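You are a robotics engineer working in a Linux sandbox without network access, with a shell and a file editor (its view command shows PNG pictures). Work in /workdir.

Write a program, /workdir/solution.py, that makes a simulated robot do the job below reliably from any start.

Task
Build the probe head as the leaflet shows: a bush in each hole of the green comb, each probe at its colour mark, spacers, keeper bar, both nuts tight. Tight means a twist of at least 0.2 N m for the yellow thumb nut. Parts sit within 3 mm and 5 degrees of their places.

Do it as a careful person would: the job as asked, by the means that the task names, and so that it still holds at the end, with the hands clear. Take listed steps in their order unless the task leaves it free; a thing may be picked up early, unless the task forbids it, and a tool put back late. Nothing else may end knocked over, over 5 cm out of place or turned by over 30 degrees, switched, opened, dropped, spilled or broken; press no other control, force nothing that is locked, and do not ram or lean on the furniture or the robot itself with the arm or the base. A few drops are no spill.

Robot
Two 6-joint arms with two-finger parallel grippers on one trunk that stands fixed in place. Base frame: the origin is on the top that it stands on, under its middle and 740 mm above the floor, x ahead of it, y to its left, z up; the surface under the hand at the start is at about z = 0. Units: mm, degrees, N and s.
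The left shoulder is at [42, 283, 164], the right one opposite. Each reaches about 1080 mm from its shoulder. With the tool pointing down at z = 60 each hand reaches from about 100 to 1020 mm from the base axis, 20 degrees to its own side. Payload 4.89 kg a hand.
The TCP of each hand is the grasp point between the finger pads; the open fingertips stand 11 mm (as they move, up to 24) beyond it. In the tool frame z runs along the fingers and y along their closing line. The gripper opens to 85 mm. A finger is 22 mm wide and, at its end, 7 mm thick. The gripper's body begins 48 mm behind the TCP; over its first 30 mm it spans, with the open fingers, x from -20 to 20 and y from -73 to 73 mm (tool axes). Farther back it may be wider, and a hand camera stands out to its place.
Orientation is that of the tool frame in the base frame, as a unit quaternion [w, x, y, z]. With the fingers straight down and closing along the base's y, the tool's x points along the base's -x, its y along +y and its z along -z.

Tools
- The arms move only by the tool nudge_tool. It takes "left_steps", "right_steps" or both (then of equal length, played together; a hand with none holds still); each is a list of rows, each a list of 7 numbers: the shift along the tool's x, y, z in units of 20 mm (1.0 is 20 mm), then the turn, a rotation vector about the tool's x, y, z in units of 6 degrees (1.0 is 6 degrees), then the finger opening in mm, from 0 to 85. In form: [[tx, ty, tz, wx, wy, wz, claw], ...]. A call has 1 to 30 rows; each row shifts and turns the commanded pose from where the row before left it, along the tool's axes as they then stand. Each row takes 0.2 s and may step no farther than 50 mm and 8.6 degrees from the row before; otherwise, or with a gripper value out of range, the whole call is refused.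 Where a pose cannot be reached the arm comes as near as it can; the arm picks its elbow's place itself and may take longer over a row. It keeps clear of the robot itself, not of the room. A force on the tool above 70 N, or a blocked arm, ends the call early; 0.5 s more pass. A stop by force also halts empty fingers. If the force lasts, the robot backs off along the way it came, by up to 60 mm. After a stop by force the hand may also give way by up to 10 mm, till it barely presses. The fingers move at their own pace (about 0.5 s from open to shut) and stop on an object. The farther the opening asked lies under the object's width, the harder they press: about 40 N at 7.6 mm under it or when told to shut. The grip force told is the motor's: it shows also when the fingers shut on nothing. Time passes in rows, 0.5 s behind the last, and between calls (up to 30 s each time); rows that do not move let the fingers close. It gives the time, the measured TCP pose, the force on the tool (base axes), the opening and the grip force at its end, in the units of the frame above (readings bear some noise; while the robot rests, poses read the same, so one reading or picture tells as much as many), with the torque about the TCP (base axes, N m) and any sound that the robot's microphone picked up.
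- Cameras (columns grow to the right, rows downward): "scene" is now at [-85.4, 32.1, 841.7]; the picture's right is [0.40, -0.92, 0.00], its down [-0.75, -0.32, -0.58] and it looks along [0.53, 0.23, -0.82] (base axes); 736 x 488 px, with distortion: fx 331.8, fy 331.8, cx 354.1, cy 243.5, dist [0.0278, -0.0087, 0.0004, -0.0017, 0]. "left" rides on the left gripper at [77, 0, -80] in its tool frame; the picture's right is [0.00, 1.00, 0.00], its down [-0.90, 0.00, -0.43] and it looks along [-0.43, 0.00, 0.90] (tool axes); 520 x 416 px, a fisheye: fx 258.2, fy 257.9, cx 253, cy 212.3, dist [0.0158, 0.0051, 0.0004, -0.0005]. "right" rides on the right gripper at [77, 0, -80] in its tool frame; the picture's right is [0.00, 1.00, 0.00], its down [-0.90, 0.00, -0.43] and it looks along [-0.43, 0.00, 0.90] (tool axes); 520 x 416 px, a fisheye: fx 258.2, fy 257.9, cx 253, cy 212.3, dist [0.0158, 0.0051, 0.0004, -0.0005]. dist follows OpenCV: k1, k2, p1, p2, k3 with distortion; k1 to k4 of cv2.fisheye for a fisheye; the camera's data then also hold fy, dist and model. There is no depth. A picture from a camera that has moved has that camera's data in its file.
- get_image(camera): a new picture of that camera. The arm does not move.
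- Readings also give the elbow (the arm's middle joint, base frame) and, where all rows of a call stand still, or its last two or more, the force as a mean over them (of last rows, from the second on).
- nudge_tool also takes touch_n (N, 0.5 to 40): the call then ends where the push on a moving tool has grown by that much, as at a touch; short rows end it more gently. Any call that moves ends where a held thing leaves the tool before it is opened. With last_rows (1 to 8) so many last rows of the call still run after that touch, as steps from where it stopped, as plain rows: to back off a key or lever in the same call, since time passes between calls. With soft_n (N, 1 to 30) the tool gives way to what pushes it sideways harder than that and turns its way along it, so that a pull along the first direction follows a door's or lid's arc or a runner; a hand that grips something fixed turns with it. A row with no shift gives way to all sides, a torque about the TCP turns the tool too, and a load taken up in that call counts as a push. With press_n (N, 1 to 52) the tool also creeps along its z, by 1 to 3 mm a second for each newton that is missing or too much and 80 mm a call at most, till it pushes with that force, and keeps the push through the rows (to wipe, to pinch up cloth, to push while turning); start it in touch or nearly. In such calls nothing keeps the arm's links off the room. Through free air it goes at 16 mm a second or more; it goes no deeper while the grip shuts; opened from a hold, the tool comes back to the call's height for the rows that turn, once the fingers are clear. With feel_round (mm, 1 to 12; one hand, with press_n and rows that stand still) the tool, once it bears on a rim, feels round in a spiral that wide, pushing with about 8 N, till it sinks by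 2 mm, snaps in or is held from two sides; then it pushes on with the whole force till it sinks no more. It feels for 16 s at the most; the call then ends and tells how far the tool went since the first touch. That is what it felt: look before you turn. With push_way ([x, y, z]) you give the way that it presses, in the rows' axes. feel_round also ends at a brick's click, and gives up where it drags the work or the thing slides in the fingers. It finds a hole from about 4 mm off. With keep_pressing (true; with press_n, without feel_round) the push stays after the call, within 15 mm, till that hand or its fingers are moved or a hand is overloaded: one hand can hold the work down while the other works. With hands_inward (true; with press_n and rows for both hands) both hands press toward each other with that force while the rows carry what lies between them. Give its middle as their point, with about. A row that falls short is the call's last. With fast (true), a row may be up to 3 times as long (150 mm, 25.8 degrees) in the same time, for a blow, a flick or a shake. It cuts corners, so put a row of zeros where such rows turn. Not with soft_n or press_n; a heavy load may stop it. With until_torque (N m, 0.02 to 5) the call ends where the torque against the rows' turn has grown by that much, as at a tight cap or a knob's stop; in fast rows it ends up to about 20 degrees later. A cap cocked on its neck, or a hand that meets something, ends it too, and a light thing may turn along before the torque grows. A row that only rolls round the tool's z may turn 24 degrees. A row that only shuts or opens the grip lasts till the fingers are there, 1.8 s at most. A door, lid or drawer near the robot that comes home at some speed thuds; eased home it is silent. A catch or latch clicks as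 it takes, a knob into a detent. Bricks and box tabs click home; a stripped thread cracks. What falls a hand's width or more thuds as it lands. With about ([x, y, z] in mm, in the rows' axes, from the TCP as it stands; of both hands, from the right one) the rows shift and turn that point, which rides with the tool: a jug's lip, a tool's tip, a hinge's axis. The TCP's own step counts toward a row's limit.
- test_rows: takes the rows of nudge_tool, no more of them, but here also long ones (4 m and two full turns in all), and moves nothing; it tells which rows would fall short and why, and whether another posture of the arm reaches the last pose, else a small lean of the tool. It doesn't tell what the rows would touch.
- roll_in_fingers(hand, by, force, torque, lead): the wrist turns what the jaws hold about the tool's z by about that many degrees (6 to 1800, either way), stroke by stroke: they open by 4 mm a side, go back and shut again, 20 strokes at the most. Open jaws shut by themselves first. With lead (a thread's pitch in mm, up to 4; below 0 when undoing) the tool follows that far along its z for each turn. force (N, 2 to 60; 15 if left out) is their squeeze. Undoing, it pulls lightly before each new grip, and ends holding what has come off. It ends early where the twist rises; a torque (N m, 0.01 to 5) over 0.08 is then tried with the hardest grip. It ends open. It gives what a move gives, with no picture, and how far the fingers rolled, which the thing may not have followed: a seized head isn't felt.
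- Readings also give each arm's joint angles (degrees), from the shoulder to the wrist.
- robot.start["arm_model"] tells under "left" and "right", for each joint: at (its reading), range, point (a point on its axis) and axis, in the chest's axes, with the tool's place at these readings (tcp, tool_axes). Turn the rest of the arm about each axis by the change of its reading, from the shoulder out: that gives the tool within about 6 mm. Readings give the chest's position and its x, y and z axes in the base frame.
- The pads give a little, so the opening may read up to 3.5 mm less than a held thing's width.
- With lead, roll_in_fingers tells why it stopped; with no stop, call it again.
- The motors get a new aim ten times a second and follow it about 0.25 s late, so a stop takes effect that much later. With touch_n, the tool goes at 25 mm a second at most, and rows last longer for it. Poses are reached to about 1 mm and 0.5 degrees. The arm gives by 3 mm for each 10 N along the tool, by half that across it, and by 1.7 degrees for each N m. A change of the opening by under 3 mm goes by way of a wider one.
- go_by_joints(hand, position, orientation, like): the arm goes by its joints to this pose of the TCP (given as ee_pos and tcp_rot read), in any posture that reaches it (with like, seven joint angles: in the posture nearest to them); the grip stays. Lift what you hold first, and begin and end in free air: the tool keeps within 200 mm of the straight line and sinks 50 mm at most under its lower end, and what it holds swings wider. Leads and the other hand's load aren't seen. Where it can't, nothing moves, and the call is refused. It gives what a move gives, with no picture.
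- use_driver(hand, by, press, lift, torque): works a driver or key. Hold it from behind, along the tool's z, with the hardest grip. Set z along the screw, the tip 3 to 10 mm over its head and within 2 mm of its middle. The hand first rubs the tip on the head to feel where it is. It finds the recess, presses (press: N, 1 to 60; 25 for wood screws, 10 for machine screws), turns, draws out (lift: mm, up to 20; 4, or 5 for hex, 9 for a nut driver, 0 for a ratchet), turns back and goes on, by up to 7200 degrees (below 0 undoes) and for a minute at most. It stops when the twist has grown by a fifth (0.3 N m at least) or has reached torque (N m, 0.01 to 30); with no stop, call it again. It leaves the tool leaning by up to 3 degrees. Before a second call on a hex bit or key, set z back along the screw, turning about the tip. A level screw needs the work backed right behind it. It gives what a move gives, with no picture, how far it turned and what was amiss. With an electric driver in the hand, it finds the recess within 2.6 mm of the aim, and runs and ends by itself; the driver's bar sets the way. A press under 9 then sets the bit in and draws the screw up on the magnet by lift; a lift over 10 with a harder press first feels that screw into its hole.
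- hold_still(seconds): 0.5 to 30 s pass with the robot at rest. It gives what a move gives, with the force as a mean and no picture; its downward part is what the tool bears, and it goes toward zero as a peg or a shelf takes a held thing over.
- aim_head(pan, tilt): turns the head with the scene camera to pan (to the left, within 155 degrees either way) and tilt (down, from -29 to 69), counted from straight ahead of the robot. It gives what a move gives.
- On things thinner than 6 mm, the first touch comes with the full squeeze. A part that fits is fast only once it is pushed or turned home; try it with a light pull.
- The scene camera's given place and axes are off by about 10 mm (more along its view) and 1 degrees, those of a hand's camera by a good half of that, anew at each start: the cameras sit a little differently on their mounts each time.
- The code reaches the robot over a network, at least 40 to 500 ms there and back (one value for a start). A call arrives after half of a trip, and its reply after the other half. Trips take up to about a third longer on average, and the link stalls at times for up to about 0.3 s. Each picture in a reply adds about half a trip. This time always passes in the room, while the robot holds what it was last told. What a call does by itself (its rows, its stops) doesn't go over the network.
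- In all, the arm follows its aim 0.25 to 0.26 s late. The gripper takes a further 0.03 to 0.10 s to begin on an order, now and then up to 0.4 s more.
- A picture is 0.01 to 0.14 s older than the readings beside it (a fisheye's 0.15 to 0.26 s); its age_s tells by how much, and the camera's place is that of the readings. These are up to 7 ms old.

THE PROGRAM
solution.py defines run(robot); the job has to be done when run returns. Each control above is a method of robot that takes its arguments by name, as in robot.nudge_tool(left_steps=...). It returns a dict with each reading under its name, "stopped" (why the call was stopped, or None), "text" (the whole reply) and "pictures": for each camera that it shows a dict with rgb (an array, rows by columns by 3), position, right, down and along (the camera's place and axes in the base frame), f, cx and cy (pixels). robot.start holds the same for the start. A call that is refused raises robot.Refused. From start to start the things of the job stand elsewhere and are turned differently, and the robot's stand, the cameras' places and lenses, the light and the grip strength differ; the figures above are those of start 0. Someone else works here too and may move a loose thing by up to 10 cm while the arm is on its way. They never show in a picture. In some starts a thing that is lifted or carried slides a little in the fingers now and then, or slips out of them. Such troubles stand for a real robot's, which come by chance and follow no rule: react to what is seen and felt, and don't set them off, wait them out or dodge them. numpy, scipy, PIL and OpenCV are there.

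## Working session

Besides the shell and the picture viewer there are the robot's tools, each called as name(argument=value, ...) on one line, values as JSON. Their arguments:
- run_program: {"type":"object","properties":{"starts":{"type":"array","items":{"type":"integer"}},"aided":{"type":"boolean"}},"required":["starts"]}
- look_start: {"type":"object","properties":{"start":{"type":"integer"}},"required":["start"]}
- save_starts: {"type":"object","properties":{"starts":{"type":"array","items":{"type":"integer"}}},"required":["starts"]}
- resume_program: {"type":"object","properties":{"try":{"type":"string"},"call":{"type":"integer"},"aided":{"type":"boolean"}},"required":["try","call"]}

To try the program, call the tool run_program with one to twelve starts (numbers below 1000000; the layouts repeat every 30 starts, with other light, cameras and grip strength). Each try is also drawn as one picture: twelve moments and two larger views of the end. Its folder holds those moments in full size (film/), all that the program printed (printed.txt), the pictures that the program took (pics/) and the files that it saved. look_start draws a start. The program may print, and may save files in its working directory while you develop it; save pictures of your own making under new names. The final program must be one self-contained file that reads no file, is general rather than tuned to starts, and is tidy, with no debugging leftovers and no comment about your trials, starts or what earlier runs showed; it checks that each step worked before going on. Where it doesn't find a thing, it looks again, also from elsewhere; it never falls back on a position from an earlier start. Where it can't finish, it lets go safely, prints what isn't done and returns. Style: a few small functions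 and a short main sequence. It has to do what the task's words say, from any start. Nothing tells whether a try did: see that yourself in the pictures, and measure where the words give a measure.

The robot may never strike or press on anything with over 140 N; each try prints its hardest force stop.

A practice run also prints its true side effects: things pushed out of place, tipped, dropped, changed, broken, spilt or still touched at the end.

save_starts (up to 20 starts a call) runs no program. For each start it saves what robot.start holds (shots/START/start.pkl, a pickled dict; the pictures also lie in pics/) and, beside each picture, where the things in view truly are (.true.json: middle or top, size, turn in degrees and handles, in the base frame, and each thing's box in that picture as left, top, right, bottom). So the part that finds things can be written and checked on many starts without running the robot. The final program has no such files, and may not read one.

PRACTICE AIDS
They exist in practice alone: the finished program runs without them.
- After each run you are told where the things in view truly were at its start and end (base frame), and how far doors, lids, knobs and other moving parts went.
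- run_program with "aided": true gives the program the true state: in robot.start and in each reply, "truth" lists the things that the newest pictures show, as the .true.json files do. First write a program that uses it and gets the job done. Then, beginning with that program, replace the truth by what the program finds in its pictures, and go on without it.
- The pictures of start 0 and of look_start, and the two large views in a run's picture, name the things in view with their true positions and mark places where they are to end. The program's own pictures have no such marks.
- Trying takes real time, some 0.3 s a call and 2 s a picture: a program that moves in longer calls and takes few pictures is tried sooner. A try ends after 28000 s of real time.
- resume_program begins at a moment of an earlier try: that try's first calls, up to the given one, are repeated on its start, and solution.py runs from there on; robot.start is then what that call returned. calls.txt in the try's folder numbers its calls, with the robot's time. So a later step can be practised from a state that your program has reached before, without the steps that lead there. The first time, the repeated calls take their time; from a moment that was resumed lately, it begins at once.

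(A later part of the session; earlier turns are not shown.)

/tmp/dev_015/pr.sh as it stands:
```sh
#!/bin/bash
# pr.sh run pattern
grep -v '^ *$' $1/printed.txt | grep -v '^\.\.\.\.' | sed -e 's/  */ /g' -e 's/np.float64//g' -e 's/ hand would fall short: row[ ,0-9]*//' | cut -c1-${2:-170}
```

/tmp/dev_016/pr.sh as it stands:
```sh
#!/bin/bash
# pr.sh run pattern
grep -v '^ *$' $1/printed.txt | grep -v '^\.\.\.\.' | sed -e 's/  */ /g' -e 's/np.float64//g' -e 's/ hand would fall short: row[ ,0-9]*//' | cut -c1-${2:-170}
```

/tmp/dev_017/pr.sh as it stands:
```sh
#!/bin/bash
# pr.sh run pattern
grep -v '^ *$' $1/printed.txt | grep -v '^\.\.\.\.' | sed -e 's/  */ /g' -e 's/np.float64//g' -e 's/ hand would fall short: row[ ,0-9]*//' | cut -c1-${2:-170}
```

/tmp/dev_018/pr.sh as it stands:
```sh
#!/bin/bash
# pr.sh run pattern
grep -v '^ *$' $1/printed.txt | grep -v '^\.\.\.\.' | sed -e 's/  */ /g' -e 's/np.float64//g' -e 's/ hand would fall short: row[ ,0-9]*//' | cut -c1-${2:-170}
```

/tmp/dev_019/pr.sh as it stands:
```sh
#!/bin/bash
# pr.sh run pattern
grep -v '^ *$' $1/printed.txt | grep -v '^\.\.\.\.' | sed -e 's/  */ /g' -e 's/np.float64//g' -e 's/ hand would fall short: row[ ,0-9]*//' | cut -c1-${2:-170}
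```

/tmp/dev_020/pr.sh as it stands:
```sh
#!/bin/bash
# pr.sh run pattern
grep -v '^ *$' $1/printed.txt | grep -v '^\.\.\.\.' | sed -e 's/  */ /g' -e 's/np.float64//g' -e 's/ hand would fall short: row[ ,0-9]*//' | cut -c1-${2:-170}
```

run_program(starts=[151,141,142,143,146,147,149,140,144,145,148,150])

```text
start 151: the program ran to its end; ended at 1660 s after 939 calls; force stops 0; side effects: none; picture: runs/020_start151/film.png
truly, at the start (base frame, mm): green probe comb middle [244.0, 66.0, 49.0], turned -8.0 degrees; insulating bush middle [350.0, 515.0, 27.0], turned -83.0 degrees; red contact probe middle [318.0, -105.0, 50.0], turned -90.0 degrees; insulating bush middle [318.0, 415.0, 29.0], turned -90.0 degrees; black contact probe middle [378.0, -105.0, 50.0], turned -90.0 degrees; insulating bush middle [337.0, 296.0, 19.0], turned 159.0 degrees; red contact probe middle [318.0, -165.0, 50.0], turned -90.0 degrees; insulating bush middle [426.0, 538.0, 10.0], turned 151.0 degrees; black contact probe middle [378.0, -165.0, 50.0], turned -90.0 degrees; insulating bush middle [443.0, 440.0, 19.0], turned -14.0 degrees; red contact probe middle [318.0, -225.0, 50.0], turned -90.0 degrees; insulating bush middle [418.0, 280.0, 10.0], turned 99.0 degrees; black contact probe middle [378.0, -225.0, 50.0], turned -90.0 degrees; keeper bar middle [248.0, 455.0, 22.0], turned -90.0 degrees; steel spacer middle [109.0, -51.0, 12.0], turned -17.0 degrees; steel spacer middle [245.0, -129.0, 20.0], turned 170.0 degrees
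truly, at the end (base frame, mm): green probe comb middle [243.0, 65.0, 49.0], turned -8.0 degrees; insulating bush middle [260.0, 63.0, 47.0], turned -176.0 degrees; red contact probe middle [297.0, 59.0, 62.0], turned -130.0 degrees; black contact probe middle [333.0, 53.0, 62.0], turned -130.0 degrees; insulating bush middle [226.0, 69.0, 47.0], turned 148.0 degrees; insulating bush middle [333.0, 53.0, 47.0], turned -30.0 degrees; red contact probe middle [226.0, 68.0, 62.0], turned -115.0 degrees; insulating bush middle [297.0, 58.0, 47.0], turned 179.0 degrees; black contact probe middle [260.0, 63.0, 62.0], turned -113.0 degrees; keeper bar middle [243.0, 66.0, 84.0], turned 172.0 degrees; steel spacer middle [369.0, 48.0, 68.0], turned -56.0 degrees; yellow thumb nut middle [518.0, -423.0, 8.0], turned 133.0 degrees; yellow thumb nut middle [116.0, 83.0, 96.0], turned 19.0 degrees; teal t-shirt middle [280.0, -578.0, 48.0], its own corners (two of the hem, then the upper outer ends) [[289.0, -672.0, 7.0], [262.0, -568.0, 6.0], [410.0, -659.0, 16.0], [221.0, -647.0, 5.0]], the middle of its top edge [313.0, -468.0, 9.0], 12% lying open; laundry bin middle [303.0, -570.0, 45.0], turned 0.0 degrees; probe kit board middle [308.0, -205.0, 27.0], turned -90.0 degrees
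] fingers rolled: 1080.0 | strokes: 7
   #737 1254s ['screw_down'] roll_ z 117.5 [0.4 0.3 0.4] fingers rolled: 161.0 | strokes: 3 | stopped: the twist at the wrist rose to the torque asked for
#737 1254s screw_down ('[116.3  82.7 117.4] yaw -3 p -0.8 l -0.1', [-128]) 
#740 1257s inspect nut [116.9  82.4  86.1] t0 s0.63 
#740 1257s add =========== nut 128
#769 1288s survey  (29 cpu)
#805 1360s survey  (36 cpu)
#838 1430s survey  (22 cpu)
#874 1496s survey  (30 cpu)
#903 1561s survey  (19 cpu)
#936 1622s survey  (34 cpu)
Not done: no nut is in sight. Still to be fitted: nut.
#939 1660s cpu 364
.........................................................................................................................................................................................................................................................................................................................................................................................................................................................................................................................................................................................................................................................................................................................................................................................................................................................................................................................................................................................................................................................................................................................................................................................................................................................................................................................................................................................................................................................................................................................................................................................................................................................................................................................................................................................................................................................................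...................................................................................................

start 141: the program ran to its end; ended at 1470 s after 624 calls; force stops 0; side effects: none; picture: runs/020_start141/film.png
truly, at the start (base frame, mm): green probe comb middle [208.0, 149.0, 49.0], turned 29.0 degrees; insulating bush middle [368.0, 475.0, 29.0], turned -90.0 degrees; red contact probe middle [368.0, -105.0, 50.0], turned -90.0 degrees; insulating bush middle [368.0, 415.0, 29.0], turned -90.0 degrees; black contact probe middle [428.0, -105.0, 50.0], turned -90.0 degrees; insulating bush middle [389.0, 306.0, 27.0], turned 157.0 degrees; red contact probe middle [368.0, -165.0, 50.0], turned -90.0 degrees; insulating bush middle [471.0, 514.0, 19.0], turned -116.0 degrees; black contact probe middle [428.0, -165.0, 50.0], turned -90.0 degrees; insulating bush middle [475.0, 400.0, 19.0], turned -117.0 degrees; red contact probe middle [368.0, -225.0, 50.0], turned -90.0 degrees; insulating bush middle [487.0, 285.0, 19.0], turned 146.0 degrees; black contact probe middle [428.0, -225.0, 50.0], turned -90.0 degrees; keeper bar middle [298.0, 455.0, 22.0], turned -90.0 degrees; steel spacer middle [188.0, -54.0, 12.0], turned -125.0 degrees; steel spacer middle [196.0, -183.0, 12.0], turned -145.0 degrees
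truly, at the end (base frame, mm): green probe comb middle [205.0, 153.0, 49.0], turned 27.0 degrees; red contact probe middle [253.0, 177.0, 62.0], turned 57.0 degrees; black contact probe middle [286.0, 193.0, 62.0], turned -94.0 degrees; red contact probe middle [125.0, 111.0, 62.0], turned -79.0 degrees; black contact probe middle [158.0, 127.0, 62.0], turned -80.0 degrees; red contact probe middle [188.0, 144.0, 62.0], turned -75.0 degrees; black contact probe middle [221.0, 160.0, 62.0], turned -67.0 degrees; keeper bar middle [205.0, 152.0, 84.0], turned -153.0 degrees; yellow thumb nut middle [319.0, 211.0, 96.0], turned 67.0 degrees; yellow thumb nut middle [91.0, 94.0, 96.0], turned 115.0 degrees; teal t-shirt middle [331.0, -578.0, 48.0], its own corners (two of the hem, then the upper outer ends) [[339.0, -672.0, 7.0], [312.0, -567.0, 6.0], [460.0, -658.0, 16.0], [271.0, -647.0, 5.0]], the middle of its top edge [363.0, -468.0, 9.0], 12% lying open; laundry bin middle [353.0, -570.0, 45.0], turned 0.0 degrees; probe kit board middle [358.0, -205.0, 27.0], turned -90.0 degrees; probe head leaflet middle [591.0, -118.0, 133.0], turned -91.0 degrees
, or is held from two sides; the commanded pose is now the measured one
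   #617 1366s ['screw_down'] roll_ z 121.9 [-0.2  0.1  0.4] fingers rolled: 1020.0 | strokes: 7
   #618 1436s ['screw_down'] roll_ z 118.2 [ 0.2 -0.6  0.1] fingers rolled: 1080.0 | strokes: 7
   #619 1459s ['screw_down'] roll_ z 117.8 [ 0.1 -0.4 -0.9] fingers rolled: 100.0 | strokes: 3 | stopped: the twist at the wrist rose to the torque asked for
#619 1459s screw_down ('[319.2 210.8 117.4] yaw 45 p 0.6 l -0.1', [-128, 128]) 
#622 1463s inspect nut [319.5 211.7  87.3] t0 s0.73 
The probe head is built.
#624 1470s cpu 119
.................................................................................................................................................................................................................................................................................................................................................................................................................................................................................................................................................................................................................................................................................................................................................................................................................................................................................................................................................................................................................................................................................................................................................................................................................................................................................................................................................................................................................................................................................................................................................................................................................................................................................................................................................................................................................................................................................................................................................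...........................

start 142: the program ran to its end; ended at 1348 s after 616 calls; force stops 1, the hardest at 70 N; side effects: none; picture: runs/020_start142/film.png
truly, at the start (base frame, mm): green probe comb middle [285.0, 237.0, 49.0], turned 100.0 degrees; insulating bush middle [368.0, 575.0, 29.0], turned -90.0 degrees; red contact probe middle [368.0, -5.0, 50.0], turned -90.0 degrees; insulating bush middle [368.0, 515.0, 29.0], turned -90.0 degrees; black contact probe middle [428.0, -5.0, 50.0], turned -90.0 degrees; insulating bush middle [398.0, 380.0, 19.0], turned 167.0 degrees; red contact probe middle [368.0, -65.0, 50.0], turned -90.0 degrees; insulating bush middle [478.0, 593.0, 10.0], turned -51.0 degrees; black contact probe middle [428.0, -65.0, 50.0], turned -90.0 degrees; insulating bush middle [484.0, 478.0, 19.0], turned 50.0 degrees; red contact probe middle [368.0, -125.0, 50.0], turned -90.0 degrees; insulating bush middle [472.0, 407.0, 19.0], turned -171.0 degrees; black contact probe middle [428.0, -125.0, 50.0], turned -90.0 degrees; keeper bar middle [298.0, 555.0, 22.0], turned -90.0 degrees; steel spacer middle [267.0, -25.0, 20.0], turned -164.0 degrees; steel spacer middle [205.0, -73.0, 12.0], turned 105.0 degrees
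truly, at the end (base frame, mm): green probe comb middle [283.0, 216.0, 49.0], turned 61.0 degrees; red contact probe middle [309.0, 263.0, 62.0], turned -69.0 degrees; black contact probe middle [328.0, 295.0, 62.0], turned -68.0 degrees; red contact probe middle [240.0, 138.0, 62.0], turned -63.0 degrees; black contact probe middle [257.0, 169.0, 62.0], turned -66.0 degrees; red contact probe middle [275.0, 200.0, 62.0], turned -57.0 degrees; black contact probe middle [293.0, 232.0, 62.0], turned -52.0 degrees; keeper bar middle [284.0, 216.0, 84.0], turned -119.0 degrees; yellow thumb nut middle [221.0, 105.0, 96.0], turned -78.0 degrees; yellow thumb nut middle [346.0, 328.0, 96.0], turned 23.0 degrees; teal t-shirt middle [330.0, -478.0, 48.0], its own corners (two of the hem, then the upper outer ends) [[339.0, -572.0, 7.0], [312.0, -468.0, 6.0], [460.0, -559.0, 16.0], [271.0, -547.0, 5.0]], the middle of its top edge [363.0, -368.0, 9.0], 12% lying open; laundry bin middle [353.0, -470.0, 45.0], turned 0.0 degrees; probe kit board middle [358.0, -105.0, 27.0], turned -90.0 degrees
n, or is held from two sides; the commanded pose is now the measured one
   #609 1246s ['screw_down'] roll_ z 122.3 [-0.3  0.7  0.2] fingers rolled: 1050.0 | strokes: 7
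   #610 1305s ['screw_down'] roll_ z 120.4 [ 0.  -0.3 -0.5] fingers rolled: 900.0 | strokes: 6
   #611 1338s ['screw_down'] roll_ z 120.6 [-0.6 -0.9 -0.1] fingers rolled: 215.0 | strokes: 4 | stopped: the twist at the wrist rose to the torque asked for
#611 1338s screw_down ('[346.2 328.1 120. ] yaw 91 p 0.3 l -0.0', [-128, 128]) 
#614 1341s inspect nut [346.1 329.2  87.5] t0 s0.64 
The probe head is built.
#616 1348s cpu 140
............................................................................................................................................................................................................................................................................................................................................................................................................................................................................................................................................................................................................................................................................................................................................................................................................................................................................................................................................................................................................................................................................................................................................................................................................................................................................................................................................................................................................................................................................................................................................................................................................................................................................................................................................................................................................................................................................................................................................................................

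start 143: the program ran to its end; ended at 1442 s after 672 calls; force stops 0; side effects: none; picture: runs/020_start143/film.png
truly, at the start (base frame, mm): green probe comb middle [259.0, 244.0, 49.0], turned -27.0 degrees; insulating bush middle [371.0, 618.0, 27.0], turned 98.0 degrees; red contact probe middle [368.0, -5.0, 50.0], turned -90.0 degrees; insulating bush middle [366.0, 519.0, 29.0], turned -88.0 degrees; black contact probe middle [428.0, -5.0, 50.0], turned -90.0 degrees; insulating bush middle [367.0, 413.0, 27.0], turned -4.0 degrees; red contact probe middle [368.0, -65.0, 50.0], turned -90.0 degrees; insulating bush middle [424.0, 618.0, 27.0], turned 58.0 degrees; black contact probe middle [428.0, -65.0, 50.0], turned -90.0 degrees; insulating bush middle [461.0, 490.0, 29.0], turned -177.0 degrees; red contact probe middle [368.0, -125.0, 50.0], turned -90.0 degrees; insulating bush middle [410.0, 392.0, 19.0], turned 151.0 degrees; black contact probe middle [428.0, -125.0, 50.0], turned -90.0 degrees; keeper bar middle [295.0, 557.0, 22.0], turned -88.0 degrees; steel spacer middle [238.0, 21.0, 8.0], turned 80.0 degrees; steel spacer middle [281.0, -52.0, 20.0], turned -6.0 degrees
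truly, at the end (base frame, mm): green probe comb middle [288.0, 170.0, 49.0], turned -7.0 degrees; red contact probe middle [199.0, 182.0, 62.0], turned -112.0 degrees; black contact probe middle [378.0, 159.0, 62.0], turned -148.0 degrees; red contact probe middle [341.0, 163.0, 62.0], turned -135.0 degrees; black contact probe middle [235.0, 177.0, 62.0], turned -96.0 degrees; red contact probe middle [271.0, 172.0, 62.0], turned -107.0 degrees; black contact probe middle [306.0, 169.0, 62.0], turned -93.0 degrees; keeper bar middle [288.0, 170.0, 84.0], turned 173.0 degrees; yellow thumb nut middle [416.0, 155.0, 96.0], turned 161.0 degrees; yellow thumb nut middle [161.0, 185.0, 96.0], turned -104.0 degrees; teal t-shirt middle [330.0, -478.0, 48.0], its own corners (two of the hem, then the upper outer ends) [[339.0, -572.0, 7.0], [312.0, -468.0, 6.0], [460.0, -559.0, 16.0], [271.0, -547.0, 5.0]], the middle of its top edge [363.0, -368.0, 9.0], 12% lying open; laundry bin middle [353.0, -470.0, 45.0], turned 0.0 degrees; probe kit board middle [358.0, -105.0, 27.0], turned -90.0 degrees
in, or is held from two sides; the commanded pose is now the measured one
   #665 1340s ['screw_down'] roll_ z 123.1 [-0.3 -0.3  0.4] fingers rolled: 1000.0 | strokes: 7
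   #666 1399s ['screw_down'] roll_ z 119.9 [ 1.6  0.1 -0.2] fingers rolled: 900.0 | strokes: 6
   #667 1433s ['screw_down'] roll_ z 119.5 [ 0.2 -0.3  0.4] fingers rolled: 298.0 | strokes: 4 | stopped: the twist at the wrist rose to the torque asked for
#667 1433s screw_down ('[416.7 155.2 119.2] yaw 4 p 0.8 l -0.1', [-128, 128]) 
#670 1436s inspect nut [416.5 154.9  87.1] t0 s0.72 
The probe head is built.
#672 1442s cpu 164
............................................................................................................................................................................................................................................................................................................................................................................................................................................................................................................................................................................................................................................................................................................................................................................................................................................................................................................................................................................................................................................................................................................................................................................................................................................................................................................................................................................................................................................................................................................................................................................................................................................................................................................................................................................................................................................................................................................................................................................

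start 146: the program ran to its end; ended at 1190 s after 585 calls; force stops 0; side effects: none; picture: runs/020_start146/film.png
truly, at the start (base frame, mm): green probe comb middle [314.0, 225.0, 49.0], turned 159.0 degrees; insulating bush middle [368.0, 575.0, 29.0], turned -90.0 degrees; red contact probe middle [368.0, -5.0, 50.0], turned -90.0 degrees; insulating bush middle [368.0, 515.0, 29.0], turned -90.0 degrees; black contact probe middle [428.0, -5.0, 50.0], turned -90.0 degrees; insulating bush middle [362.0, 406.0, 27.0], turned -178.0 degrees; red contact probe middle [368.0, -65.0, 50.0], turned -90.0 degrees; insulating bush middle [483.0, 562.0, 19.0], turned 2.0 degrees; black contact probe middle [428.0, -65.0, 50.0], turned -90.0 degrees; insulating bush middle [490.0, 512.0, 19.0], turned -158.0 degrees; red contact probe middle [368.0, -125.0, 50.0], turned -90.0 degrees; insulating bush middle [396.0, 365.0, 19.0], turned 75.0 degrees; black contact probe middle [428.0, -125.0, 50.0], turned -90.0 degrees; keeper bar middle [298.0, 555.0, 22.0], turned -90.0 degrees; steel spacer middle [338.0, 37.0, 20.0], turned 156.0 degrees; steel spacer middle [238.0, -35.0, 12.0], turned 21.0 degrees
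truly, at the end (base frame, mm): green probe comb middle [313.0, 205.0, 49.0], turned -171.0 degrees; red contact probe middle [331.0, 208.0, 62.0], turned -114.0 degrees; black contact probe middle [224.0, 191.0, 62.0], turned -119.0 degrees; red contact probe middle [260.0, 197.0, 62.0], turned -120.0 degrees; black contact probe middle [366.0, 213.0, 62.0], turned -103.0 degrees; red contact probe middle [402.0, 219.0, 62.0], turned -106.0 degrees; black contact probe middle [295.0, 202.0, 62.0], turned -104.0 degrees; keeper bar middle [313.0, 204.0, 84.0], turned -171.0 degrees; yellow thumb nut middle [187.0, 185.0, 96.0], turned -32.0 degrees; yellow thumb nut middle [439.0, 225.0, 96.0], turned 87.0 degrees; teal t-shirt middle [330.0, -478.0, 48.0], its own corners (two of the hem, then the upper outer ends) [[339.0, -572.0, 7.0], [312.0, -468.0, 6.0], [460.0, -559.0, 16.0], [271.0, -547.0, 5.0]], the middle of its top edge [363.0, -368.0, 9.0], 12% lying open; laundry bin middle [353.0, -470.0, 45.0], turned 0.0 degrees; probe kit board middle [358.0, -105.0, 27.0], turned -90.0 degrees
gain, or is held from two sides; the commanded pose is now the measured one
   #578 1089s ['screw_down'] roll_ z 120.9 [0.1 0.8 0.3] fingers rolled: 990.0 | strokes: 7
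   #579 1158s ['screw_down'] roll_ z 117.0 [-0.1 -0.7  0.5] fingers rolled: 1080.0 | strokes: 7
   #580 1180s ['screw_down'] roll_ z 116.8 [-0.4  0.1 -0.5] fingers rolled: 100.0 | strokes: 3 | stopped: the twist at the wrist rose to the torque asked for
#580 1180s screw_down ('[186.4 184.8 116.9] yaw 34 p 0.7 l -0.3', [-128, 128]) 
#583 1184s inspect nut [188.2 185.6  86.6] t0 s0.72 
The probe head is built.
#585 1190s cpu 161
............................................................................................................................................................................................................................................................................................................................................................................................................................................................................................................................................................................................................................................................................................................................................................................................................................................................................................................................................................................................................................................................................................................................................................................................................................................................................................................................................................................................................................................................................................................................................................................................................................................................................................................................................................................................................................................................................................................................................................................

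start 147: the program ran to its end; ended at 1269 s after 556 calls; force stops 0; side effects: none; picture: runs/020_start147/film.png
truly, at the start (base frame, mm): green probe comb middle [266.0, 160.0, 49.0], turned -5.0 degrees; insulating bush middle [334.0, 551.0, 28.0], turned -42.0 degrees; red contact probe middle [368.0, -105.0, 50.0], turned -90.0 degrees; insulating bush middle [361.0, 458.0, 29.0], turned -86.0 degrees; black contact probe middle [428.0, -105.0, 50.0], turned -90.0 degrees; insulating bush middle [340.0, 284.0, 19.0], turned -120.0 degrees; red contact probe middle [368.0, -165.0, 50.0], turned -90.0 degrees; insulating bush middle [434.0, 558.0, 28.0], turned 33.0 degrees; black contact probe middle [428.0, -165.0, 50.0], turned -90.0 degrees; insulating bush middle [459.0, 485.0, 19.0], turned -152.0 degrees; red contact probe middle [368.0, -225.0, 50.0], turned -90.0 degrees; insulating bush middle [450.0, 281.0, 19.0], turned 45.0 degrees; black contact probe middle [428.0, -225.0, 50.0], turned -90.0 degrees; keeper bar middle [288.0, 493.0, 22.0], turned -86.0 degrees; steel spacer middle [240.0, -33.0, 12.0], turned 172.0 degrees; steel spacer middle [120.0, -174.0, 12.0], turned 142.0 degrees
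truly, at the end (base frame, mm): green probe comb middle [265.0, 159.0, 49.0], turned -5.0 degrees; red contact probe middle [319.0, 154.0, 62.0], turned -117.0 degrees; black contact probe middle [355.0, 151.0, 62.0], turned -116.0 degrees; red contact probe middle [247.0, 160.0, 62.0], turned -117.0 degrees; black contact probe middle [211.0, 164.0, 62.0], turned -116.0 degrees; red contact probe middle [176.0, 166.0, 62.0], turned -104.0 degrees; black contact probe middle [283.0, 158.0, 62.0], turned -103.0 degrees; keeper bar middle [266.0, 159.0, 84.0], turned 175.0 degrees; steel spacer middle [393.0, 149.0, 68.0], turned 108.0 degrees; yellow thumb nut middle [138.0, 170.0, 96.0], turned -98.0 degrees; yellow thumb nut middle [393.0, 148.0, 96.0], turned 7.0 degrees; teal t-shirt middle [330.0, -578.0, 48.0], its own corners (two of the hem, then the upper outer ends) [[339.0, -672.0, 7.0], [312.0, -568.0, 6.0], [460.0, -659.0, 16.0], [271.0, -647.0, 5.0]], the middle of its top edge [363.0, -468.0, 9.0], 12% lying open; laundry bin middle [353.0, -570.0, 45.0], turned 0.0 degrees; probe kit board middle [358.0, -205.0, 27.0], turned -90.0 degrees; probe head leaflet middle [584.0, -111.0, 133.0], turned -87.0 degrees
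 or is held from two sides; the commanded pose is now the measured one
   #549 1168s ['screw_down'] roll_ z 122.8 [-0.6 -0.9 -0.7] fingers rolled: 1000.0 | strokes: 7
   #550 1236s ['screw_down'] roll_ z 119.3 [ 0.1 -0.3 -0.6] fingers rolled: 1080.0 | strokes: 7
   #551 1259s ['screw_down'] roll_ z 119.0 [-0.3  0.7  0.5] fingers rolled: 100.0 | strokes: 3 | stopped: the twist at the wrist rose to the torque asked for
#551 1259s screw_down ('[392.8 147.9 119. ] yaw 28 p -0.1 l -0.4', [-128, 128]) 
#554 1263s inspect nut [393.1 148.4  87.7] t0 s0.68 
The probe head is built.
#556 1269s cpu 104
.........................................................................................................................................................................................................................................................................................................................................................................................................................................................................................................................................................................................................................................................................................................................................................................................................................................................................................................................................................................................................................................................................................................................................................................................................................................................................................................................................................................................................................................................................................................................................................................................................................................................................................................................................................................................................................................................................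...................................................................................................

start 149: the program ran to its end; ended at 1366 s after 586 calls; force stops 0; side effects: none; picture: runs/020_start149/film.png
truly, at the start (base frame, mm): green probe comb middle [327.0, 242.0, 49.0], turned -141.0 degrees; insulating bush middle [365.0, 583.0, 29.0], turned -89.0 degrees; red contact probe middle [368.0, -5.0, 50.0], turned -90.0 degrees; insulating bush middle [366.0, 523.0, 29.0], turned -89.0 degrees; black contact probe middle [428.0, -5.0, 50.0], turned -90.0 degrees; insulating bush middle [385.0, 421.0, 27.0], turned 74.0 degrees; red contact probe middle [368.0, -65.0, 50.0], turned -90.0 degrees; insulating bush middle [419.0, 639.0, 18.0], turned 10.0 degrees; black contact probe middle [428.0, -65.0, 50.0], turned -90.0 degrees; insulating bush middle [475.0, 493.0, 19.0], turned 135.0 degrees; red contact probe middle [368.0, -125.0, 50.0], turned -90.0 degrees; insulating bush middle [479.0, 400.0, 10.0], turned -98.0 degrees; black contact probe middle [428.0, -125.0, 50.0], turned -90.0 degrees; keeper bar middle [296.0, 562.0, 22.0], turned -89.0 degrees; steel spacer middle [281.0, 40.0, 20.0], turned -84.0 degrees; steel spacer middle [264.0, -39.0, 20.0], turned -83.0 degrees
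truly, at the end (base frame, mm): green probe comb middle [327.0, 241.0, 49.0], turned -141.0 degrees; red contact probe middle [341.0, 252.0, 62.0], turned -88.0 degrees; black contact probe middle [370.0, 275.0, 62.0], turned -87.0 degrees; red contact probe middle [286.0, 208.0, 62.0], turned -90.0 degrees; black contact probe middle [313.0, 231.0, 62.0], turned -73.0 degrees; red contact probe middle [398.0, 299.0, 62.0], turned -67.0 degrees; black contact probe middle [258.0, 185.0, 62.0], turned -71.0 degrees; keeper bar middle [328.0, 241.0, 84.0], turned -141.0 degrees; yellow thumb nut middle [427.0, 321.0, 96.0], turned -147.0 degrees; yellow thumb nut middle [228.0, 161.0, 96.0], turned -140.0 degrees; teal t-shirt middle [330.0, -478.0, 48.0], its own corners (two of the hem, then the upper outer ends) [[339.0, -572.0, 7.0], [312.0, -468.0, 6.0], [460.0, -559.0, 16.0], [271.0, -547.0, 5.0]], the middle of its top edge [363.0, -368.0, 9.0], 12% lying open; laundry bin middle [353.0, -470.0, 45.0], turned 0.0 degrees; probe kit board middle [358.0, -105.0, 27.0], turned -90.0 degrees
in, or is held from two sides; the commanded pose is now the measured one
   #579 1255s ['screw_down'] roll_ z 123.6 [0.2 0.4 0.2] fingers rolled: 1030.0 | strokes: 7
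   #580 1324s ['screw_down'] roll_ z 120.8 [-0.1  0.  -0.8] fingers rolled: 1080.0 | strokes: 7
   #581 1356s ['screw_down'] roll_ z 120.5 [ 0.5 -0.1 -0.2] fingers rolled: 183.0 | strokes: 4 | stopped: the twist at the wrist rose to the torque asked for
#581 1356s screw_down ('[228.1 161.6 119.9] yaw 60 p -0.7 l -0.1', [-128, 128]) 
#584 1360s inspect nut [227.7 161.6  87.3] t0 s0.71 
The probe head is built.
#586 1366s cpu 103
............................................................................................................................................................................................................................................................................................................................................................................................................................................................................................................................................................................................................................................................................................................................................................................................................................................................................................................................................................................................................................................................................................................................................................................................................................................................................................................................................................................................................................................................................................................................................................................................................................................................................................................................................................................................................................................................................................................................................................................

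start 140: the program ran to its end; ended at 1389 s after 606 calls; force stops 0; side effects: none; picture: runs/020_start140/film.png
truly, at the start (base frame, mm): green probe comb middle [316.0, 167.0, 49.0], turned 5.0 degrees; insulating bush middle [384.0, 508.0, 29.0], turned 41.0 degrees; red contact probe middle [368.0, -105.0, 50.0], turned -90.0 degrees; insulating bush middle [368.0, 415.0, 29.0], turned -90.0 degrees; black contact probe middle [428.0, -105.0, 50.0], turned -90.0 degrees; insulating bush middle [368.0, 355.0, 29.0], turned -90.0 degrees; red contact probe middle [368.0, -165.0, 50.0], turned -90.0 degrees; insulating bush middle [466.0, 478.0, 19.0], turned -177.0 degrees; black contact probe middle [428.0, -165.0, 50.0], turned -90.0 degrees; insulating bush middle [428.0, 415.0, 29.0], turned -90.0 degrees; red contact probe middle [368.0, -225.0, 50.0], turned -90.0 degrees; insulating bush middle [475.0, 366.0, 19.0], turned -147.0 degrees; black contact probe middle [428.0, -225.0, 50.0], turned -90.0 degrees; keeper bar middle [298.0, 455.0, 22.0], turned -90.0 degrees; steel spacer middle [196.0, -135.0, 12.0], turned 159.0 degrees; steel spacer middle [319.0, -191.0, 20.0], turned 80.0 degrees
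truly, at the end (base frame, mm): green probe comb middle [316.0, 165.0, 49.0], turned 5.0 degrees; black contact probe middle [405.0, 172.0, 62.0], turned -103.0 degrees; insulating bush middle [405.0, 172.0, 47.0], turned 167.0 degrees; insulating bush middle [371.0, 170.0, 47.0], turned -153.0 degrees; keeper bar middle [316.0, 164.0, 84.0], turned -176.0 degrees; steel spacer middle [443.0, 175.0, 68.0], turned 116.0 degrees; yellow thumb nut middle [444.0, 175.0, 96.0], turned -173.0 degrees; yellow thumb nut middle [188.0, 155.0, 96.0], turned -121.0 degrees; teal t-shirt middle [330.0, -578.0, 48.0], its own corners (two of the hem, then the upper outer ends) [[339.0, -672.0, 7.0], [312.0, -568.0, 6.0], [460.0, -659.0, 16.0], [271.0, -647.0, 5.0]], the middle of its top edge [363.0, -468.0, 9.0], 12% lying open; laundry bin middle [353.0, -570.0, 45.0], turned 0.0 degrees; probe kit board middle [358.0, -205.0, 27.0], turned -90.0 degrees; probe head leaflet middle [590.0, -116.0, 133.0], turned -88.0 degrees
again, or is held from two sides; the commanded pose is now the measured one
   #599 1286s ['screw_down'] roll_ z 121.7 [ 0.2  0.2 -0.4] fingers rolled: 1010.0 | strokes: 7
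   #600 1346s ['screw_down'] roll_ z 119.2 [0.1 0.2 0.2] fingers rolled: 900.0 | strokes: 6
   #601 1380s ['screw_down'] roll_ z 118.2 [-0.5  0.2 -0.1] fingers rolled: 273.0 | strokes: 4 | stopped: the twist at the wrist rose to the torque asked for
#601 1380s screw_down ('[443.6 175.1 118.1] yaw 30 p 0.6 l 0.2', [-128, 128]) 
#604 1383s inspect nut [444.5 175.6  87.5] t0 s0.67 
The probe head is built.
#606 1389s cpu 123
............................................................................................................................................................................................................................................................................................................................................................................................................................................................................................................................................................................................................................................................................................................................................................................................................................................................................................................................................................................................................................................................................................................................................................................................................................................................................................................................................................................................................................................................................................................................................................................................................................................................................................................................................................................................................................................................................................................................................................................

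start 144: the program ran to its end; ended at 1257 s after 611 calls; force stops 0; side effects: none; picture: runs/020_start144/film.png
truly, at the start (base frame, mm): green probe comb middle [322.0, 165.0, 49.0], turned 151.0 degrees; insulating bush middle [340.0, 512.0, 27.0], turned -92.0 degrees; red contact probe middle [368.0, -105.0, 50.0], turned -90.0 degrees; insulating bush middle [368.0, 415.0, 29.0], turned -90.0 degrees; black contact probe middle [428.0, -105.0, 50.0], turned -90.0 degrees; insulating bush middle [361.0, 307.0, 27.0], turned -78.0 degrees; red contact probe middle [368.0, -165.0, 50.0], turned -90.0 degrees; insulating bush middle [462.0, 474.0, 28.0], turned 125.0 degrees; black contact probe middle [428.0, -165.0, 50.0], turned -90.0 degrees; insulating bush middle [482.0, 418.0, 19.0], turned 21.0 degrees; red contact probe middle [368.0, -225.0, 50.0], turned -90.0 degrees; insulating bush middle [446.0, 314.0, 27.0], turned 112.0 degrees; black contact probe middle [428.0, -225.0, 50.0], turned -90.0 degrees; keeper bar middle [298.0, 455.0, 22.0], turned -90.0 degrees; steel spacer middle [265.0, -125.0, 20.0], turned -62.0 degrees; steel spacer middle [249.0, -184.0, 12.0], turned 153.0 degrees
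truly, at the end (base frame, mm): green probe comb middle [332.0, 165.0, 49.0], turned 161.0 degrees; insulating bush middle [315.0, 171.0, 47.0], turned 139.0 degrees; red contact probe middle [350.0, 158.0, 62.0], turned -136.0 degrees; insulating bush middle [417.0, 136.0, 47.0], turned -131.0 degrees; black contact probe middle [315.0, 171.0, 62.0], turned -126.0 degrees; insulating bush middle [383.0, 146.0, 47.0], turned -171.0 degrees; red contact probe middle [417.0, 136.0, 62.0], turned -128.0 degrees; insulating bush middle [247.0, 194.0, 47.0], turned 93.0 degrees; black contact probe middle [383.0, 147.0, 62.0], turned -123.0 degrees; insulating bush middle [350.0, 158.0, 47.0], turned -19.0 degrees; red contact probe middle [281.0, 182.0, 62.0], turned -125.0 degrees; insulating bush middle [281.0, 183.0, 47.0], turned 148.0 degrees; black contact probe middle [247.0, 194.0, 62.0], turned -114.0 degrees; keeper bar middle [332.0, 165.0, 84.0], turned 161.0 degrees; steel spacer middle [211.0, 206.0, 68.0], turned -122.0 degrees; steel spacer middle [453.0, 123.0, 68.0], turned 95.0 degrees
ain, or is held from two sides; the commanded pose is now the measured one
   #603 1150s ['screw_down'] roll_ z 120.5 [-0.5  0.2 -0.6] fingers rolled: 1060.0 | strokes: 7
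   #604 1219s ['screw_down'] roll_ z 116.6 [-0.5 -0.3  1.2] fingers rolled: 1080.0 | strokes: 7
   #605 1241s ['screw_down'] roll_ z 116.6 [0.2 0.3 0.1] fingers rolled: 63.0 | strokes: 3 | stopped: the twist at the wrist rose to the torque asked for
#605 1241s screw_down ('[211.1 205.7 117.3] yaw -78 p 0.6 l -0.1', [-128, 128]) 
#608 1244s inspect nut [210.8 204.9  86.7] t0 s0.67 
The probe head is built.
#611 1257s cpu 136
............................................................................................................................................................................................................................................................................................................................................................................................................................................................................................................................................................................................................................................................................................................................................................................................................................................................................................................................................................................................................................................................................................................................................................................................................................................................................................................................................................................................................................................................................................................................................................................................................................................................................................................................................................................................................................................................................................................................................................................

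start 145: the program ran to its end; ended at 1272 s after 550 calls; force stops 0; side effects: none; picture: runs/020_start145/film.png
truly, at the start (base frame, mm): green probe comb middle [290.0, 160.0, 49.0], turned -170.0 degrees; insulating bush middle [368.0, 575.0, 29.0], turned -90.0 degrees; red contact probe middle [368.0, -5.0, 50.0], turned -90.0 degrees; insulating bush middle [386.0, 421.0, 28.0], turned -61.0 degrees; black contact probe middle [428.0, -5.0, 50.0], turned -90.0 degrees; insulating bush middle [395.0, 352.0, 19.0], turned -100.0 degrees; red contact probe middle [368.0, -65.0, 50.0], turned -90.0 degrees; insulating bush middle [470.0, 572.0, 19.0], turned 162.0 degrees; black contact probe middle [428.0, -65.0, 50.0], turned -90.0 degrees; insulating bush middle [428.0, 515.0, 29.0], turned -90.0 degrees; red contact probe middle [368.0, -125.0, 50.0], turned -90.0 degrees; insulating bush middle [478.0, 315.0, 10.0], turned 124.0 degrees; black contact probe middle [428.0, -125.0, 50.0], turned -90.0 degrees; keeper bar middle [298.0, 555.0, 22.0], turned -90.0 degrees; steel spacer middle [233.0, -59.0, 12.0], turned 129.0 degrees; steel spacer middle [325.0, -76.0, 20.0], turned 58.0 degrees
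truly, at the end (base frame, mm): green probe comb middle [290.0, 159.0, 49.0], turned -169.0 degrees; red contact probe middle [237.0, 149.0, 62.0], turned -117.0 degrees; black contact probe middle [202.0, 143.0, 62.0], turned -121.0 degrees; red contact probe middle [307.0, 162.0, 62.0], turned -116.0 degrees; black contact probe middle [343.0, 169.0, 62.0], turned -101.0 degrees; red contact probe middle [378.0, 175.0, 62.0], turned -100.0 degrees; black contact probe middle [273.0, 154.0, 62.0], turned -101.0 degrees; keeper bar middle [290.0, 158.0, 84.0], turned -170.0 degrees; yellow thumb nut middle [416.0, 182.0, 96.0], turned -32.0 degrees; yellow thumb nut middle [164.0, 135.0, 96.0], turned -59.0 degrees; teal t-shirt middle [330.0, -478.0, 48.0], its own corners (two of the hem, then the upper outer ends) [[339.0, -572.0, 7.0], [312.0, -468.0, 6.0], [460.0, -559.0, 16.0], [271.0, -547.0, 5.0]], the middle of its top edge [363.0, -368.0, 9.0], 12% lying open; laundry bin middle [353.0, -470.0, 45.0], turned 0.0 degrees; probe kit board middle [358.0, -105.0, 27.0], turned -90.0 degrees
ain, or is held from two sides; the commanded pose is now the measured one
   #543 1169s ['screw_down'] roll_ z 122.3 [0.1 0.4 0.3] fingers rolled: 1000.0 | strokes: 7
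   #544 1238s ['screw_down'] roll_ z 118.4 [ 1.   0.1 -1. ] fingers rolled: 1070.0 | strokes: 7
   #545 1262s ['screw_down'] roll_ z 119.0 [-0.4  0.2 -1.3] fingers rolled: 124.0 | strokes: 3 | stopped: the twist at the wrist rose to the torque asked for
#545 1262s screw_down ('[164.8 135.4 118.9] yaw 8 p -0.2 l -0.6', [-128, 128]) 
#548 1265s inspect nut [165.  134.8  87.6] t0 s0.65 
The probe head is built.
#550 1271s cpu 101
............................................................................................................................................................................................................................................................................................................................................................................................................................................................................................................................................................................................................................................................................................................................................................................................................................................................................................................................................................................................................................................................................................................................................................................................................................................................................................................................................................................................................................................................................................................................................................................................................................................................................................................................................................................................................................................................................................................................................................................

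start 148: the program ran to its end; ended at 1243 s after 540 calls; force stops 0; side effects: none; picture: runs/020_start148/film.png
truly, at the start (base frame, mm): green probe comb middle [304.0, 125.0, 49.0], turned 40.0 degrees; insulating bush middle [382.0, 519.0, 27.0], turned 23.0 degrees; red contact probe middle [368.0, -105.0, 50.0], turned -90.0 degrees; insulating bush middle [368.0, 415.0, 29.0], turned -90.0 degrees; black contact probe middle [428.0, -105.0, 50.0], turned -90.0 degrees; insulating bush middle [405.0, 313.0, 27.0], turned 78.0 degrees; red contact probe middle [368.0, -165.0, 50.0], turned -90.0 degrees; insulating bush middle [486.0, 464.0, 14.0], turned 26.0 degrees; black contact probe middle [428.0, -165.0, 50.0], turned -90.0 degrees; insulating bush middle [428.0, 415.0, 29.0], turned -90.0 degrees; red contact probe middle [368.0, -225.0, 50.0], turned -90.0 degrees; insulating bush middle [477.0, 348.0, 19.0], turned 36.0 degrees; black contact probe middle [428.0, -225.0, 50.0], turned -90.0 degrees; keeper bar middle [298.0, 455.0, 22.0], turned -90.0 degrees; steel spacer middle [158.0, -84.0, 12.0], turned 80.0 degrees; steel spacer middle [313.0, -153.0, 20.0], turned 10.0 degrees
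truly, at the end (base frame, mm): green probe comb middle [304.0, 124.0, 49.0], turned 40.0 degrees; insulating bush middle [290.0, 112.0, 47.0], turned -30.0 degrees; red contact probe middle [290.0, 112.0, 62.0], turned -83.0 degrees; insulating bush middle [263.0, 90.0, 47.0], turned -72.0 degrees; black contact probe middle [373.0, 182.0, 62.0], turned -67.0 degrees; insulating bush middle [318.0, 136.0, 47.0], turned 166.0 degrees; red contact probe middle [345.0, 159.0, 62.0], turned -67.0 degrees; black contact probe middle [262.0, 90.0, 62.0], turned -71.0 degrees; insulating bush middle [235.0, 66.0, 47.0], turned -72.0 degrees; red contact probe middle [235.0, 66.0, 62.0], turned -61.0 degrees; black contact probe middle [318.0, 135.0, 62.0], turned -57.0 degrees; keeper bar middle [303.0, 123.0, 84.0], turned -140.0 degrees; steel spacer middle [205.0, 42.0, 68.0], turned 17.0 degrees; yellow thumb nut middle [205.0, 42.0, 96.0], turned -12.0 degrees; yellow thumb nut middle [402.0, 206.0, 96.0], turned -85.0 degrees; teal t-shirt middle [330.0, -578.0, 48.0], its own corners (two of the hem, then the upper outer ends) [[339.0, -672.0, 7.0], [312.0, -568.0, 6.0], [460.0, -659.0, 16.0], [271.0, -647.0, 5.0]], the middle of its top edge [363.0, -468.0, 9.0], 12% lying open
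 again, or is held from two sides; the commanded pose is now the measured one
   #533 1140s ['screw_down'] roll_ z 121.7 [0.3 1.2 0.2] fingers rolled: 1040.0 | strokes: 7
   #534 1210s ['screw_down'] roll_ z 119.1 [ 0.1 -0.5  0.7] fingers rolled: 1080.0 | strokes: 7
   #535 1233s ['screw_down'] roll_ z 118.8 [ 0.4  0.3 -0.6] fingers rolled: 55.0 | strokes: 2 | stopped: the twist at the wrist rose to the torque asked for
#535 1233s screw_down ('[401.8 206.2 118.9] yaw 73 p 0.2 l 0.8', [-128, 128]) 
#538 1236s inspect nut [401.2 206.6  87.3] t0 s0.66 
The probe head is built.
#540 1243s cpu 98
.........................................................................................................................................................................................................................................................................................................................................................................................................................................................................................................................................................................................................................................................................................................................................................................................................................................................................................................................................................................................................................................................................................................................................................................................................................................................................................................................................................................................................................................................................................................................................................................................................................................................................................................................................................................................................................................................................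...................................................................................................

start 150: the program ran to its end; ended at 1280 s after 550 calls; force stops 0; side effects: none; picture: runs/020_start150/film.png
truly, at the start (base frame, mm): green probe comb middle [255.0, 216.0, 49.0], turned -49.0 degrees; insulating bush middle [368.0, 575.0, 29.0], turned -90.0 degrees; red contact probe middle [368.0, -5.0, 50.0], turned -90.0 degrees; insulating bush middle [368.0, 515.0, 29.0], turned -90.0 degrees; black contact probe middle [428.0, -5.0, 50.0], turned -90.0 degrees; insulating bush middle [395.0, 391.0, 19.0], turned -128.0 degrees; red contact probe middle [368.0, -65.0, 50.0], turned -90.0 degrees; insulating bush middle [487.0, 615.0, 19.0], turned -148.0 degrees; black contact probe middle [428.0, -65.0, 50.0], turned -90.0 degrees; insulating bush middle [428.0, 515.0, 29.0], turned -90.0 degrees; red contact probe middle [368.0, -125.0, 50.0], turned -90.0 degrees; insulating bush middle [468.0, 396.0, 19.0], turned -79.0 degrees; black contact probe middle [428.0, -125.0, 50.0], turned -90.0 degrees; keeper bar middle [298.0, 555.0, 22.0], turned -90.0 degrees; steel spacer middle [331.0, 16.0, 20.0], turned -5.0 degrees; steel spacer middle [236.0, -33.0, 12.0], turned 174.0 degrees
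truly, at the end (base frame, mm): green probe comb middle [283.0, 219.0, 49.0], turned -110.0 degrees; red contact probe middle [266.0, 167.0, 62.0], turned -61.0 degrees; black contact probe middle [253.0, 134.0, 62.0], turned -59.0 degrees; red contact probe middle [314.0, 302.0, 62.0], turned -53.0 degrees; black contact probe middle [302.0, 269.0, 62.0], turned -41.0 degrees; red contact probe middle [290.0, 235.0, 62.0], turned -37.0 degrees; black contact probe middle [277.0, 201.0, 62.0], turned -37.0 degrees; keeper bar middle [284.0, 218.0, 84.0], turned -110.0 degrees; steel spacer middle [240.0, 99.0, 68.0], turned 74.0 degrees; yellow thumb nut middle [240.0, 98.0, 96.0], turned 157.0 degrees; yellow thumb nut middle [327.0, 339.0, 96.0], turned -18.0 degrees; teal t-shirt middle [330.0, -478.0, 48.0], its own corners (two of the hem, then the upper outer ends) [[339.0, -572.0, 7.0], [312.0, -468.0, 6.0], [460.0, -559.0, 16.0], [271.0, -547.0, 5.0]], the middle of its top edge [363.0, -368.0, 9.0], 12% lying open; laundry bin middle [353.0, -470.0, 45.0], turned 0.0 degrees; probe kit board middle [358.0, -105.0, 27.0], turned -90.0 degrees
n, or is held from two sides; the commanded pose is now the measured one
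   #543 1178s ['screw_down'] roll_ z 122.5 [ 1.   1.2 -0.6] fingers rolled: 1070.0 | strokes: 7
   #544 1237s ['screw_down'] roll_ z 118.4 [-0.4  0.3  0. ] fingers rolled: 890.0 | strokes: 6
   #545 1270s ['screw_down'] roll_ z 118.5 [ 0.3  0.9 -0.5] fingers rolled: 205.0 | strokes: 4 | stopped: the twist at the wrist rose to the torque asked for
#545 1270s screw_down ('[240.2  98.1 118.2] yaw 45 p 0.1 l -0.6', [-128, 128]) 
#548 1274s inspect nut [241.4  99.   87.2] t0 s0.66 
The probe head is built.
#550 1280s cpu 129
..................................................................................................................................................................................................................................................................................................................................................................................................................................................................................................................................................................................................................................................................................................................................................................................................................................................................................................................................................................................................................................................................................................................................................................................................................................................................................................................................................................................................................................................................................................................................................................................................................................................................................................................................................................................................................................................................................................................................................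..........................
```

```bash
cd /workdir; for d in runs/020_start*; do echo $d; grep -h "Trying again\|Not done\|built" $d/printed.txt | sort | uniq -c; done; dev/pr.sh runs/020_start151 240 | grep -v "test \[" | grep -v look_at_held | tail -60
```

```text
runs/020_start140
      1 The probe head is built.
      1 Trying again: the keeper bar slipped out of the fingers.
      1 Trying again: the spacer slipped out of the fingers.
runs/020_start141
      1 The probe head is built.
      1 Trying again: the nut did not go in.
      1 Trying again: the red probe slipped out of the fingers.
runs/020_start142
      1 The probe head is built.
runs/020_start143
      1 The probe head is built.
      1 Trying again: the nut did not go in.
      1 Trying again: the nut is not where it was seen.
      1 Trying again: the right hand finds no clear way.
runs/020_start144
      1 The probe head is built.
runs/020_start145
      1 The probe head is built.
runs/020_start146
      1 The probe head is built.
      1 Trying again: the nut is not where it was seen.
runs/020_start147
      1 The probe head is built.
      1 Trying again: the nut is not where it was seen.
runs/020_start148
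      1 The probe head is built.
runs/020_start149
      1 The probe head is built.
      1 Trying again: the nut did not go in.
runs/020_start150
      1 The probe head is built.
runs/020_start151
      1 Not done: no nut is in sight. Still to be fitted: nut.
      1 Trying again: the left hand cannot get at the nut.
      2 Trying again: the left hand finds no clear way.
      1 Trying again: the nut is not where it was seen.
      1 Trying again: the spacer did not go in.
 #533 770s ['add'] nudge z 59.2 [0.3 0.2 0.4] left hand out of reach, approached as far as the arm can: row 2 (row 2: the arm would meet the robot's body; short by 6.0 mm and 0.0 degrees)
#541 785s inspect None 
#550 798s survey ke83(248,454) (6 cpu)
#553 811s examine 
#555 811s pick ('right', 'keeper bar [248.2 454.6 19.5] t3 s0.83', '[248.4 452. 46.6] yaw 90 p 10.0 l 0.0')
#559 820s look_closely d [-1. 0. 0.2] s0.82 
#561 823s look_closely d [-0.1 0.3 -0.3] s0.86 
#564 828s pick ('held [ 2.3 0. 28.4] r [ 0. 10.7 0. ] s0.00', 30.2) 
#572 841s aim ('[240.9 67.3 132.6] yaw -9 p 10.5 l -0.0', '[243.9 66.1 -0. ] t0 s0.60') 
 #574 844s ['insert'] nudge z 114.6 [ 0.1 0.5 -0.1] stopped in row 4 (right hand): TOUCH
#577 847s inspect keeper bar [243.1 66.4 82.1] t0 s0.57 
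#577 847s add =========== nut -128
#581 853s look_closely d [-0.1 -0. 0.1] s0.76 
#581 853s examine ('nut [ 224.4 -253.7 8.9] t0 s0.77', 'nut [ 224.6 -253.2 9.1] t0 s0.76') 
#583 853s pick ('right', 'nut [ 224.6 -253.2 9.1] t0 s0.76', '[ 227.7 -251.6 40.7] yaw 27 p -10.0 l 0.0')
#586 858s look_closely d [-0.1 -0.1 0.1] s0.78 
#589 862s look_closely d [0.1 0.2 0.1] s0.79 
#592 866s pick ('held [-1.5 -0. 31.4] r [ 0. -9.5 0. ] s0.00', 26.1) 
#592 866s put_down (1, array([ 450., -400., 0.]), (1.0))
 #597 880s ['put_down'] nudge z 32.9 [-0.4 0.8 0.5] stopped in row 4 (right hand): TOUCH
#603 888s look_closely d [-0. 0. 0.] s0.74 
#603 888s examine ('nut [ 450. -400. -0.] t0 s0.90', 'nut [ 449.6 -399.2 0.1] t0 s0.74') 
#605 888s pick ('right', 'nut [ 449.6 -399.2 0.1] t0 s0.74', '[ 449.6 -399.2 30.1] yaw -66 p 0.0 l 0.0')
Trying again: the nut is not where it was seen.
#617 911s inspect None 
#629 924s survey nu79(213,-343) (12 cpu)
#629 924s examine 
#631 924s pick ('right', 'nut [ 213.4 -343.3 8.4] t0 s0.79', '[ 217.7 -340.7 40.7] yaw 32 p -20.0 l 0.0')
#634 940s look_closely d [0.7 0.2 0.1] s0.76 
#637 944s look_closely d [-0.1 0.2 -0. ] s0.79 
#640 948s pick ('held [-5.8 0. 31.9] r [ 0. -20. 0.] s0.00', 26.8) 
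#640 948s put_down (1, array([ 450., -400., 0.]), (1.0))
 #645 961s ['put_down'] nudge z 32.5 [ 0.8 -0.2 0.6] stopped in row 5 (right hand): TOUCH
#649 969s examine (11 cpu)
Trying again: the left hand cannot get at the nut.
#699 1032s inspect None 
#708 1046s survey nu90(450,-400) (12 cpu)
#714 1067s look_closely d [-0. -0.1 0.1] s0.74 
#714 1067s examine ('nut [ 450. -400. 0.] t0 s0.90', 'nut [ 449.6 -400.9 0.1] t0 s0.74') 
#716 1067s pick ('right', 'nut [ 449.6 -400.9 0.1] t0 s0.74', '[ 449.6 -400.9 30.1] yaw -53 p 0.0 l 0.0')
#719 1072s look_closely d [-0.2 -0. -0.1] s0.75 
#722 1076s look_closely d [ 0. -0. 0.2] s0.79 
#725 1080s pick ('held [-0.3 -0. 28.8] r [0. 0.4 0. ] s0.00', 26.6) 
#732 1094s aim ('[117.1 85. 132.6] yaw -9 p 0.4 l -0.3', '[243.6 65.6 -0. ] t0 s0.39') 
 #733 1096s ['insert'] nudge z 124.8 [ 0. -1.8 -0.7] stopped in row 7 (right hand): TOUCH
 #734 1101s ['insert'] nudge z 124.8 [-0.7 -1.3 0.1] the right tool went since the first touch: [0.0, -0.1, 0.0] | stopped in row 5 (right hand): it sank and bears again, or is held from two sides; the commanded pose is now the measured one
 #735 1160s ['screw_down'] roll_ z 121.3 [-0.8 -0.5 0.2] fingers rolled: 970.0 | strokes: 6
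 #736 1229s ['screw_down'] roll_ z 117.9 [ 0.9 -0.3 -1.2] fingers rolled: 1080.0 | strokes: 7
 #737 1254s ['screw_down'] roll_ z 117.5 [0.4 0.3 0.4] fingers rolled: 161.0 | strokes: 3 | stopped: the twist at the wrist rose to the torque asked for
#737 1254s screw_down ('[116.3 82.7 117.4] yaw -3 p -0.8 l -0.1', [-128]) 
#740 1257s inspect nut [116.9 82.4 86.1] t0 s0.63 
#740 1257s add =========== nut 128
#769 1288s survey (29 cpu)
#805 1360s survey (36 cpu)
#838 1430s survey (22 cpu)
#874 1496s survey (30 cpu)
#903 1561s survey (19 cpu)
#936 1622s survey (34 cpu)
Not done: no nut is in sight. Still to be fitted: nut.
#939 1660s cpu 364
```

```bash
cd /workdir; dev/pr.sh runs/020_start142 300 | grep -v "test \[" | grep -v look_at_held | grep -n -i -B12 -A14 "force on the tool\|70 N\|stopped on its way" | head -90
```

```text
1-#24 57s overview ('left', '[284.7 237.2 0. ] t0 s0.74', 100, '[398.2 -64.4 -0. ] t0 s0.73') (25 cpu)
2-#42 76s survey bu65(397,380) bu64(472,407) bl58(426,-4) re58(366,-4) bu42(484,477) (36 cpu)
3-#44 76s carry_comb ('[284.8 237.5 64. ] yaw -80 p 0.0 l 0.0', '[284.8 217.5 64. ] yaw -120 p 0.0 l -0.0')
4: #49 115s ['carry_comb'] nudge z 65.3 [-4.1 -2.1 -0.5] stopped in row 1 (left hand): the force on the tool passed its limit at 70 N (the readings are from after the stop); the commanded pose is now the measured one
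5- #50 117s ['carry_comb'] nudge z 79.6 [ 0.5 0.4 -21.1] 
6- #51 120s ['carry_comb'] nudge z 80.3 [ 0. -0.2 -21.5] 
7- #52 121s ['carry_comb'] nudge z 65.5 [ -1.2 1. -18.4] 
8- #53 123s ['carry_comb'] nudge z 65.2 [ 0.5 -2. -10.9] 
9-#57 129s carry_comb ('[284.5 215.8 -0. ] t0 s0.72', 60) 
10-#57 129s add =========== bush -90
11-#76 150s survey ke86(297,555) bu74(367,515) bu72(367,575) bu68(397,380) bu60(483,477) bu59(471,406) buT82_45(488,600) (11 cpu)
12-#76 150s examine 
13-#78 150s pick ('left', 'bush [367.7 515.5 10.4] t0 s0.75', '[367.7 515.5 64.4] yaw 49 p 0.0 l 0.0')
14-#81 164s look_closely d [-0.4 -0.6 0.1] s0.77 
15-#83 167s look_closely d [-0.2 -0. 0.3] s0.85 
16-#86 171s pick ('held [ 0.6 -0. 54.2] r [ 0. -0.1 0. ] s0.00', 24.2) 
17-#92 184s aim ('[240.8 138.4 115.4] yaw -120 p -0.1 l -0.4', '[285.1 215.4 -0. ] t0 s0.73') 
18- #94 189s ['insert'] nudge z 82.3 [ 0.9 0.4 -0.1] stopped in row 7 (left hand): TOUCH
```

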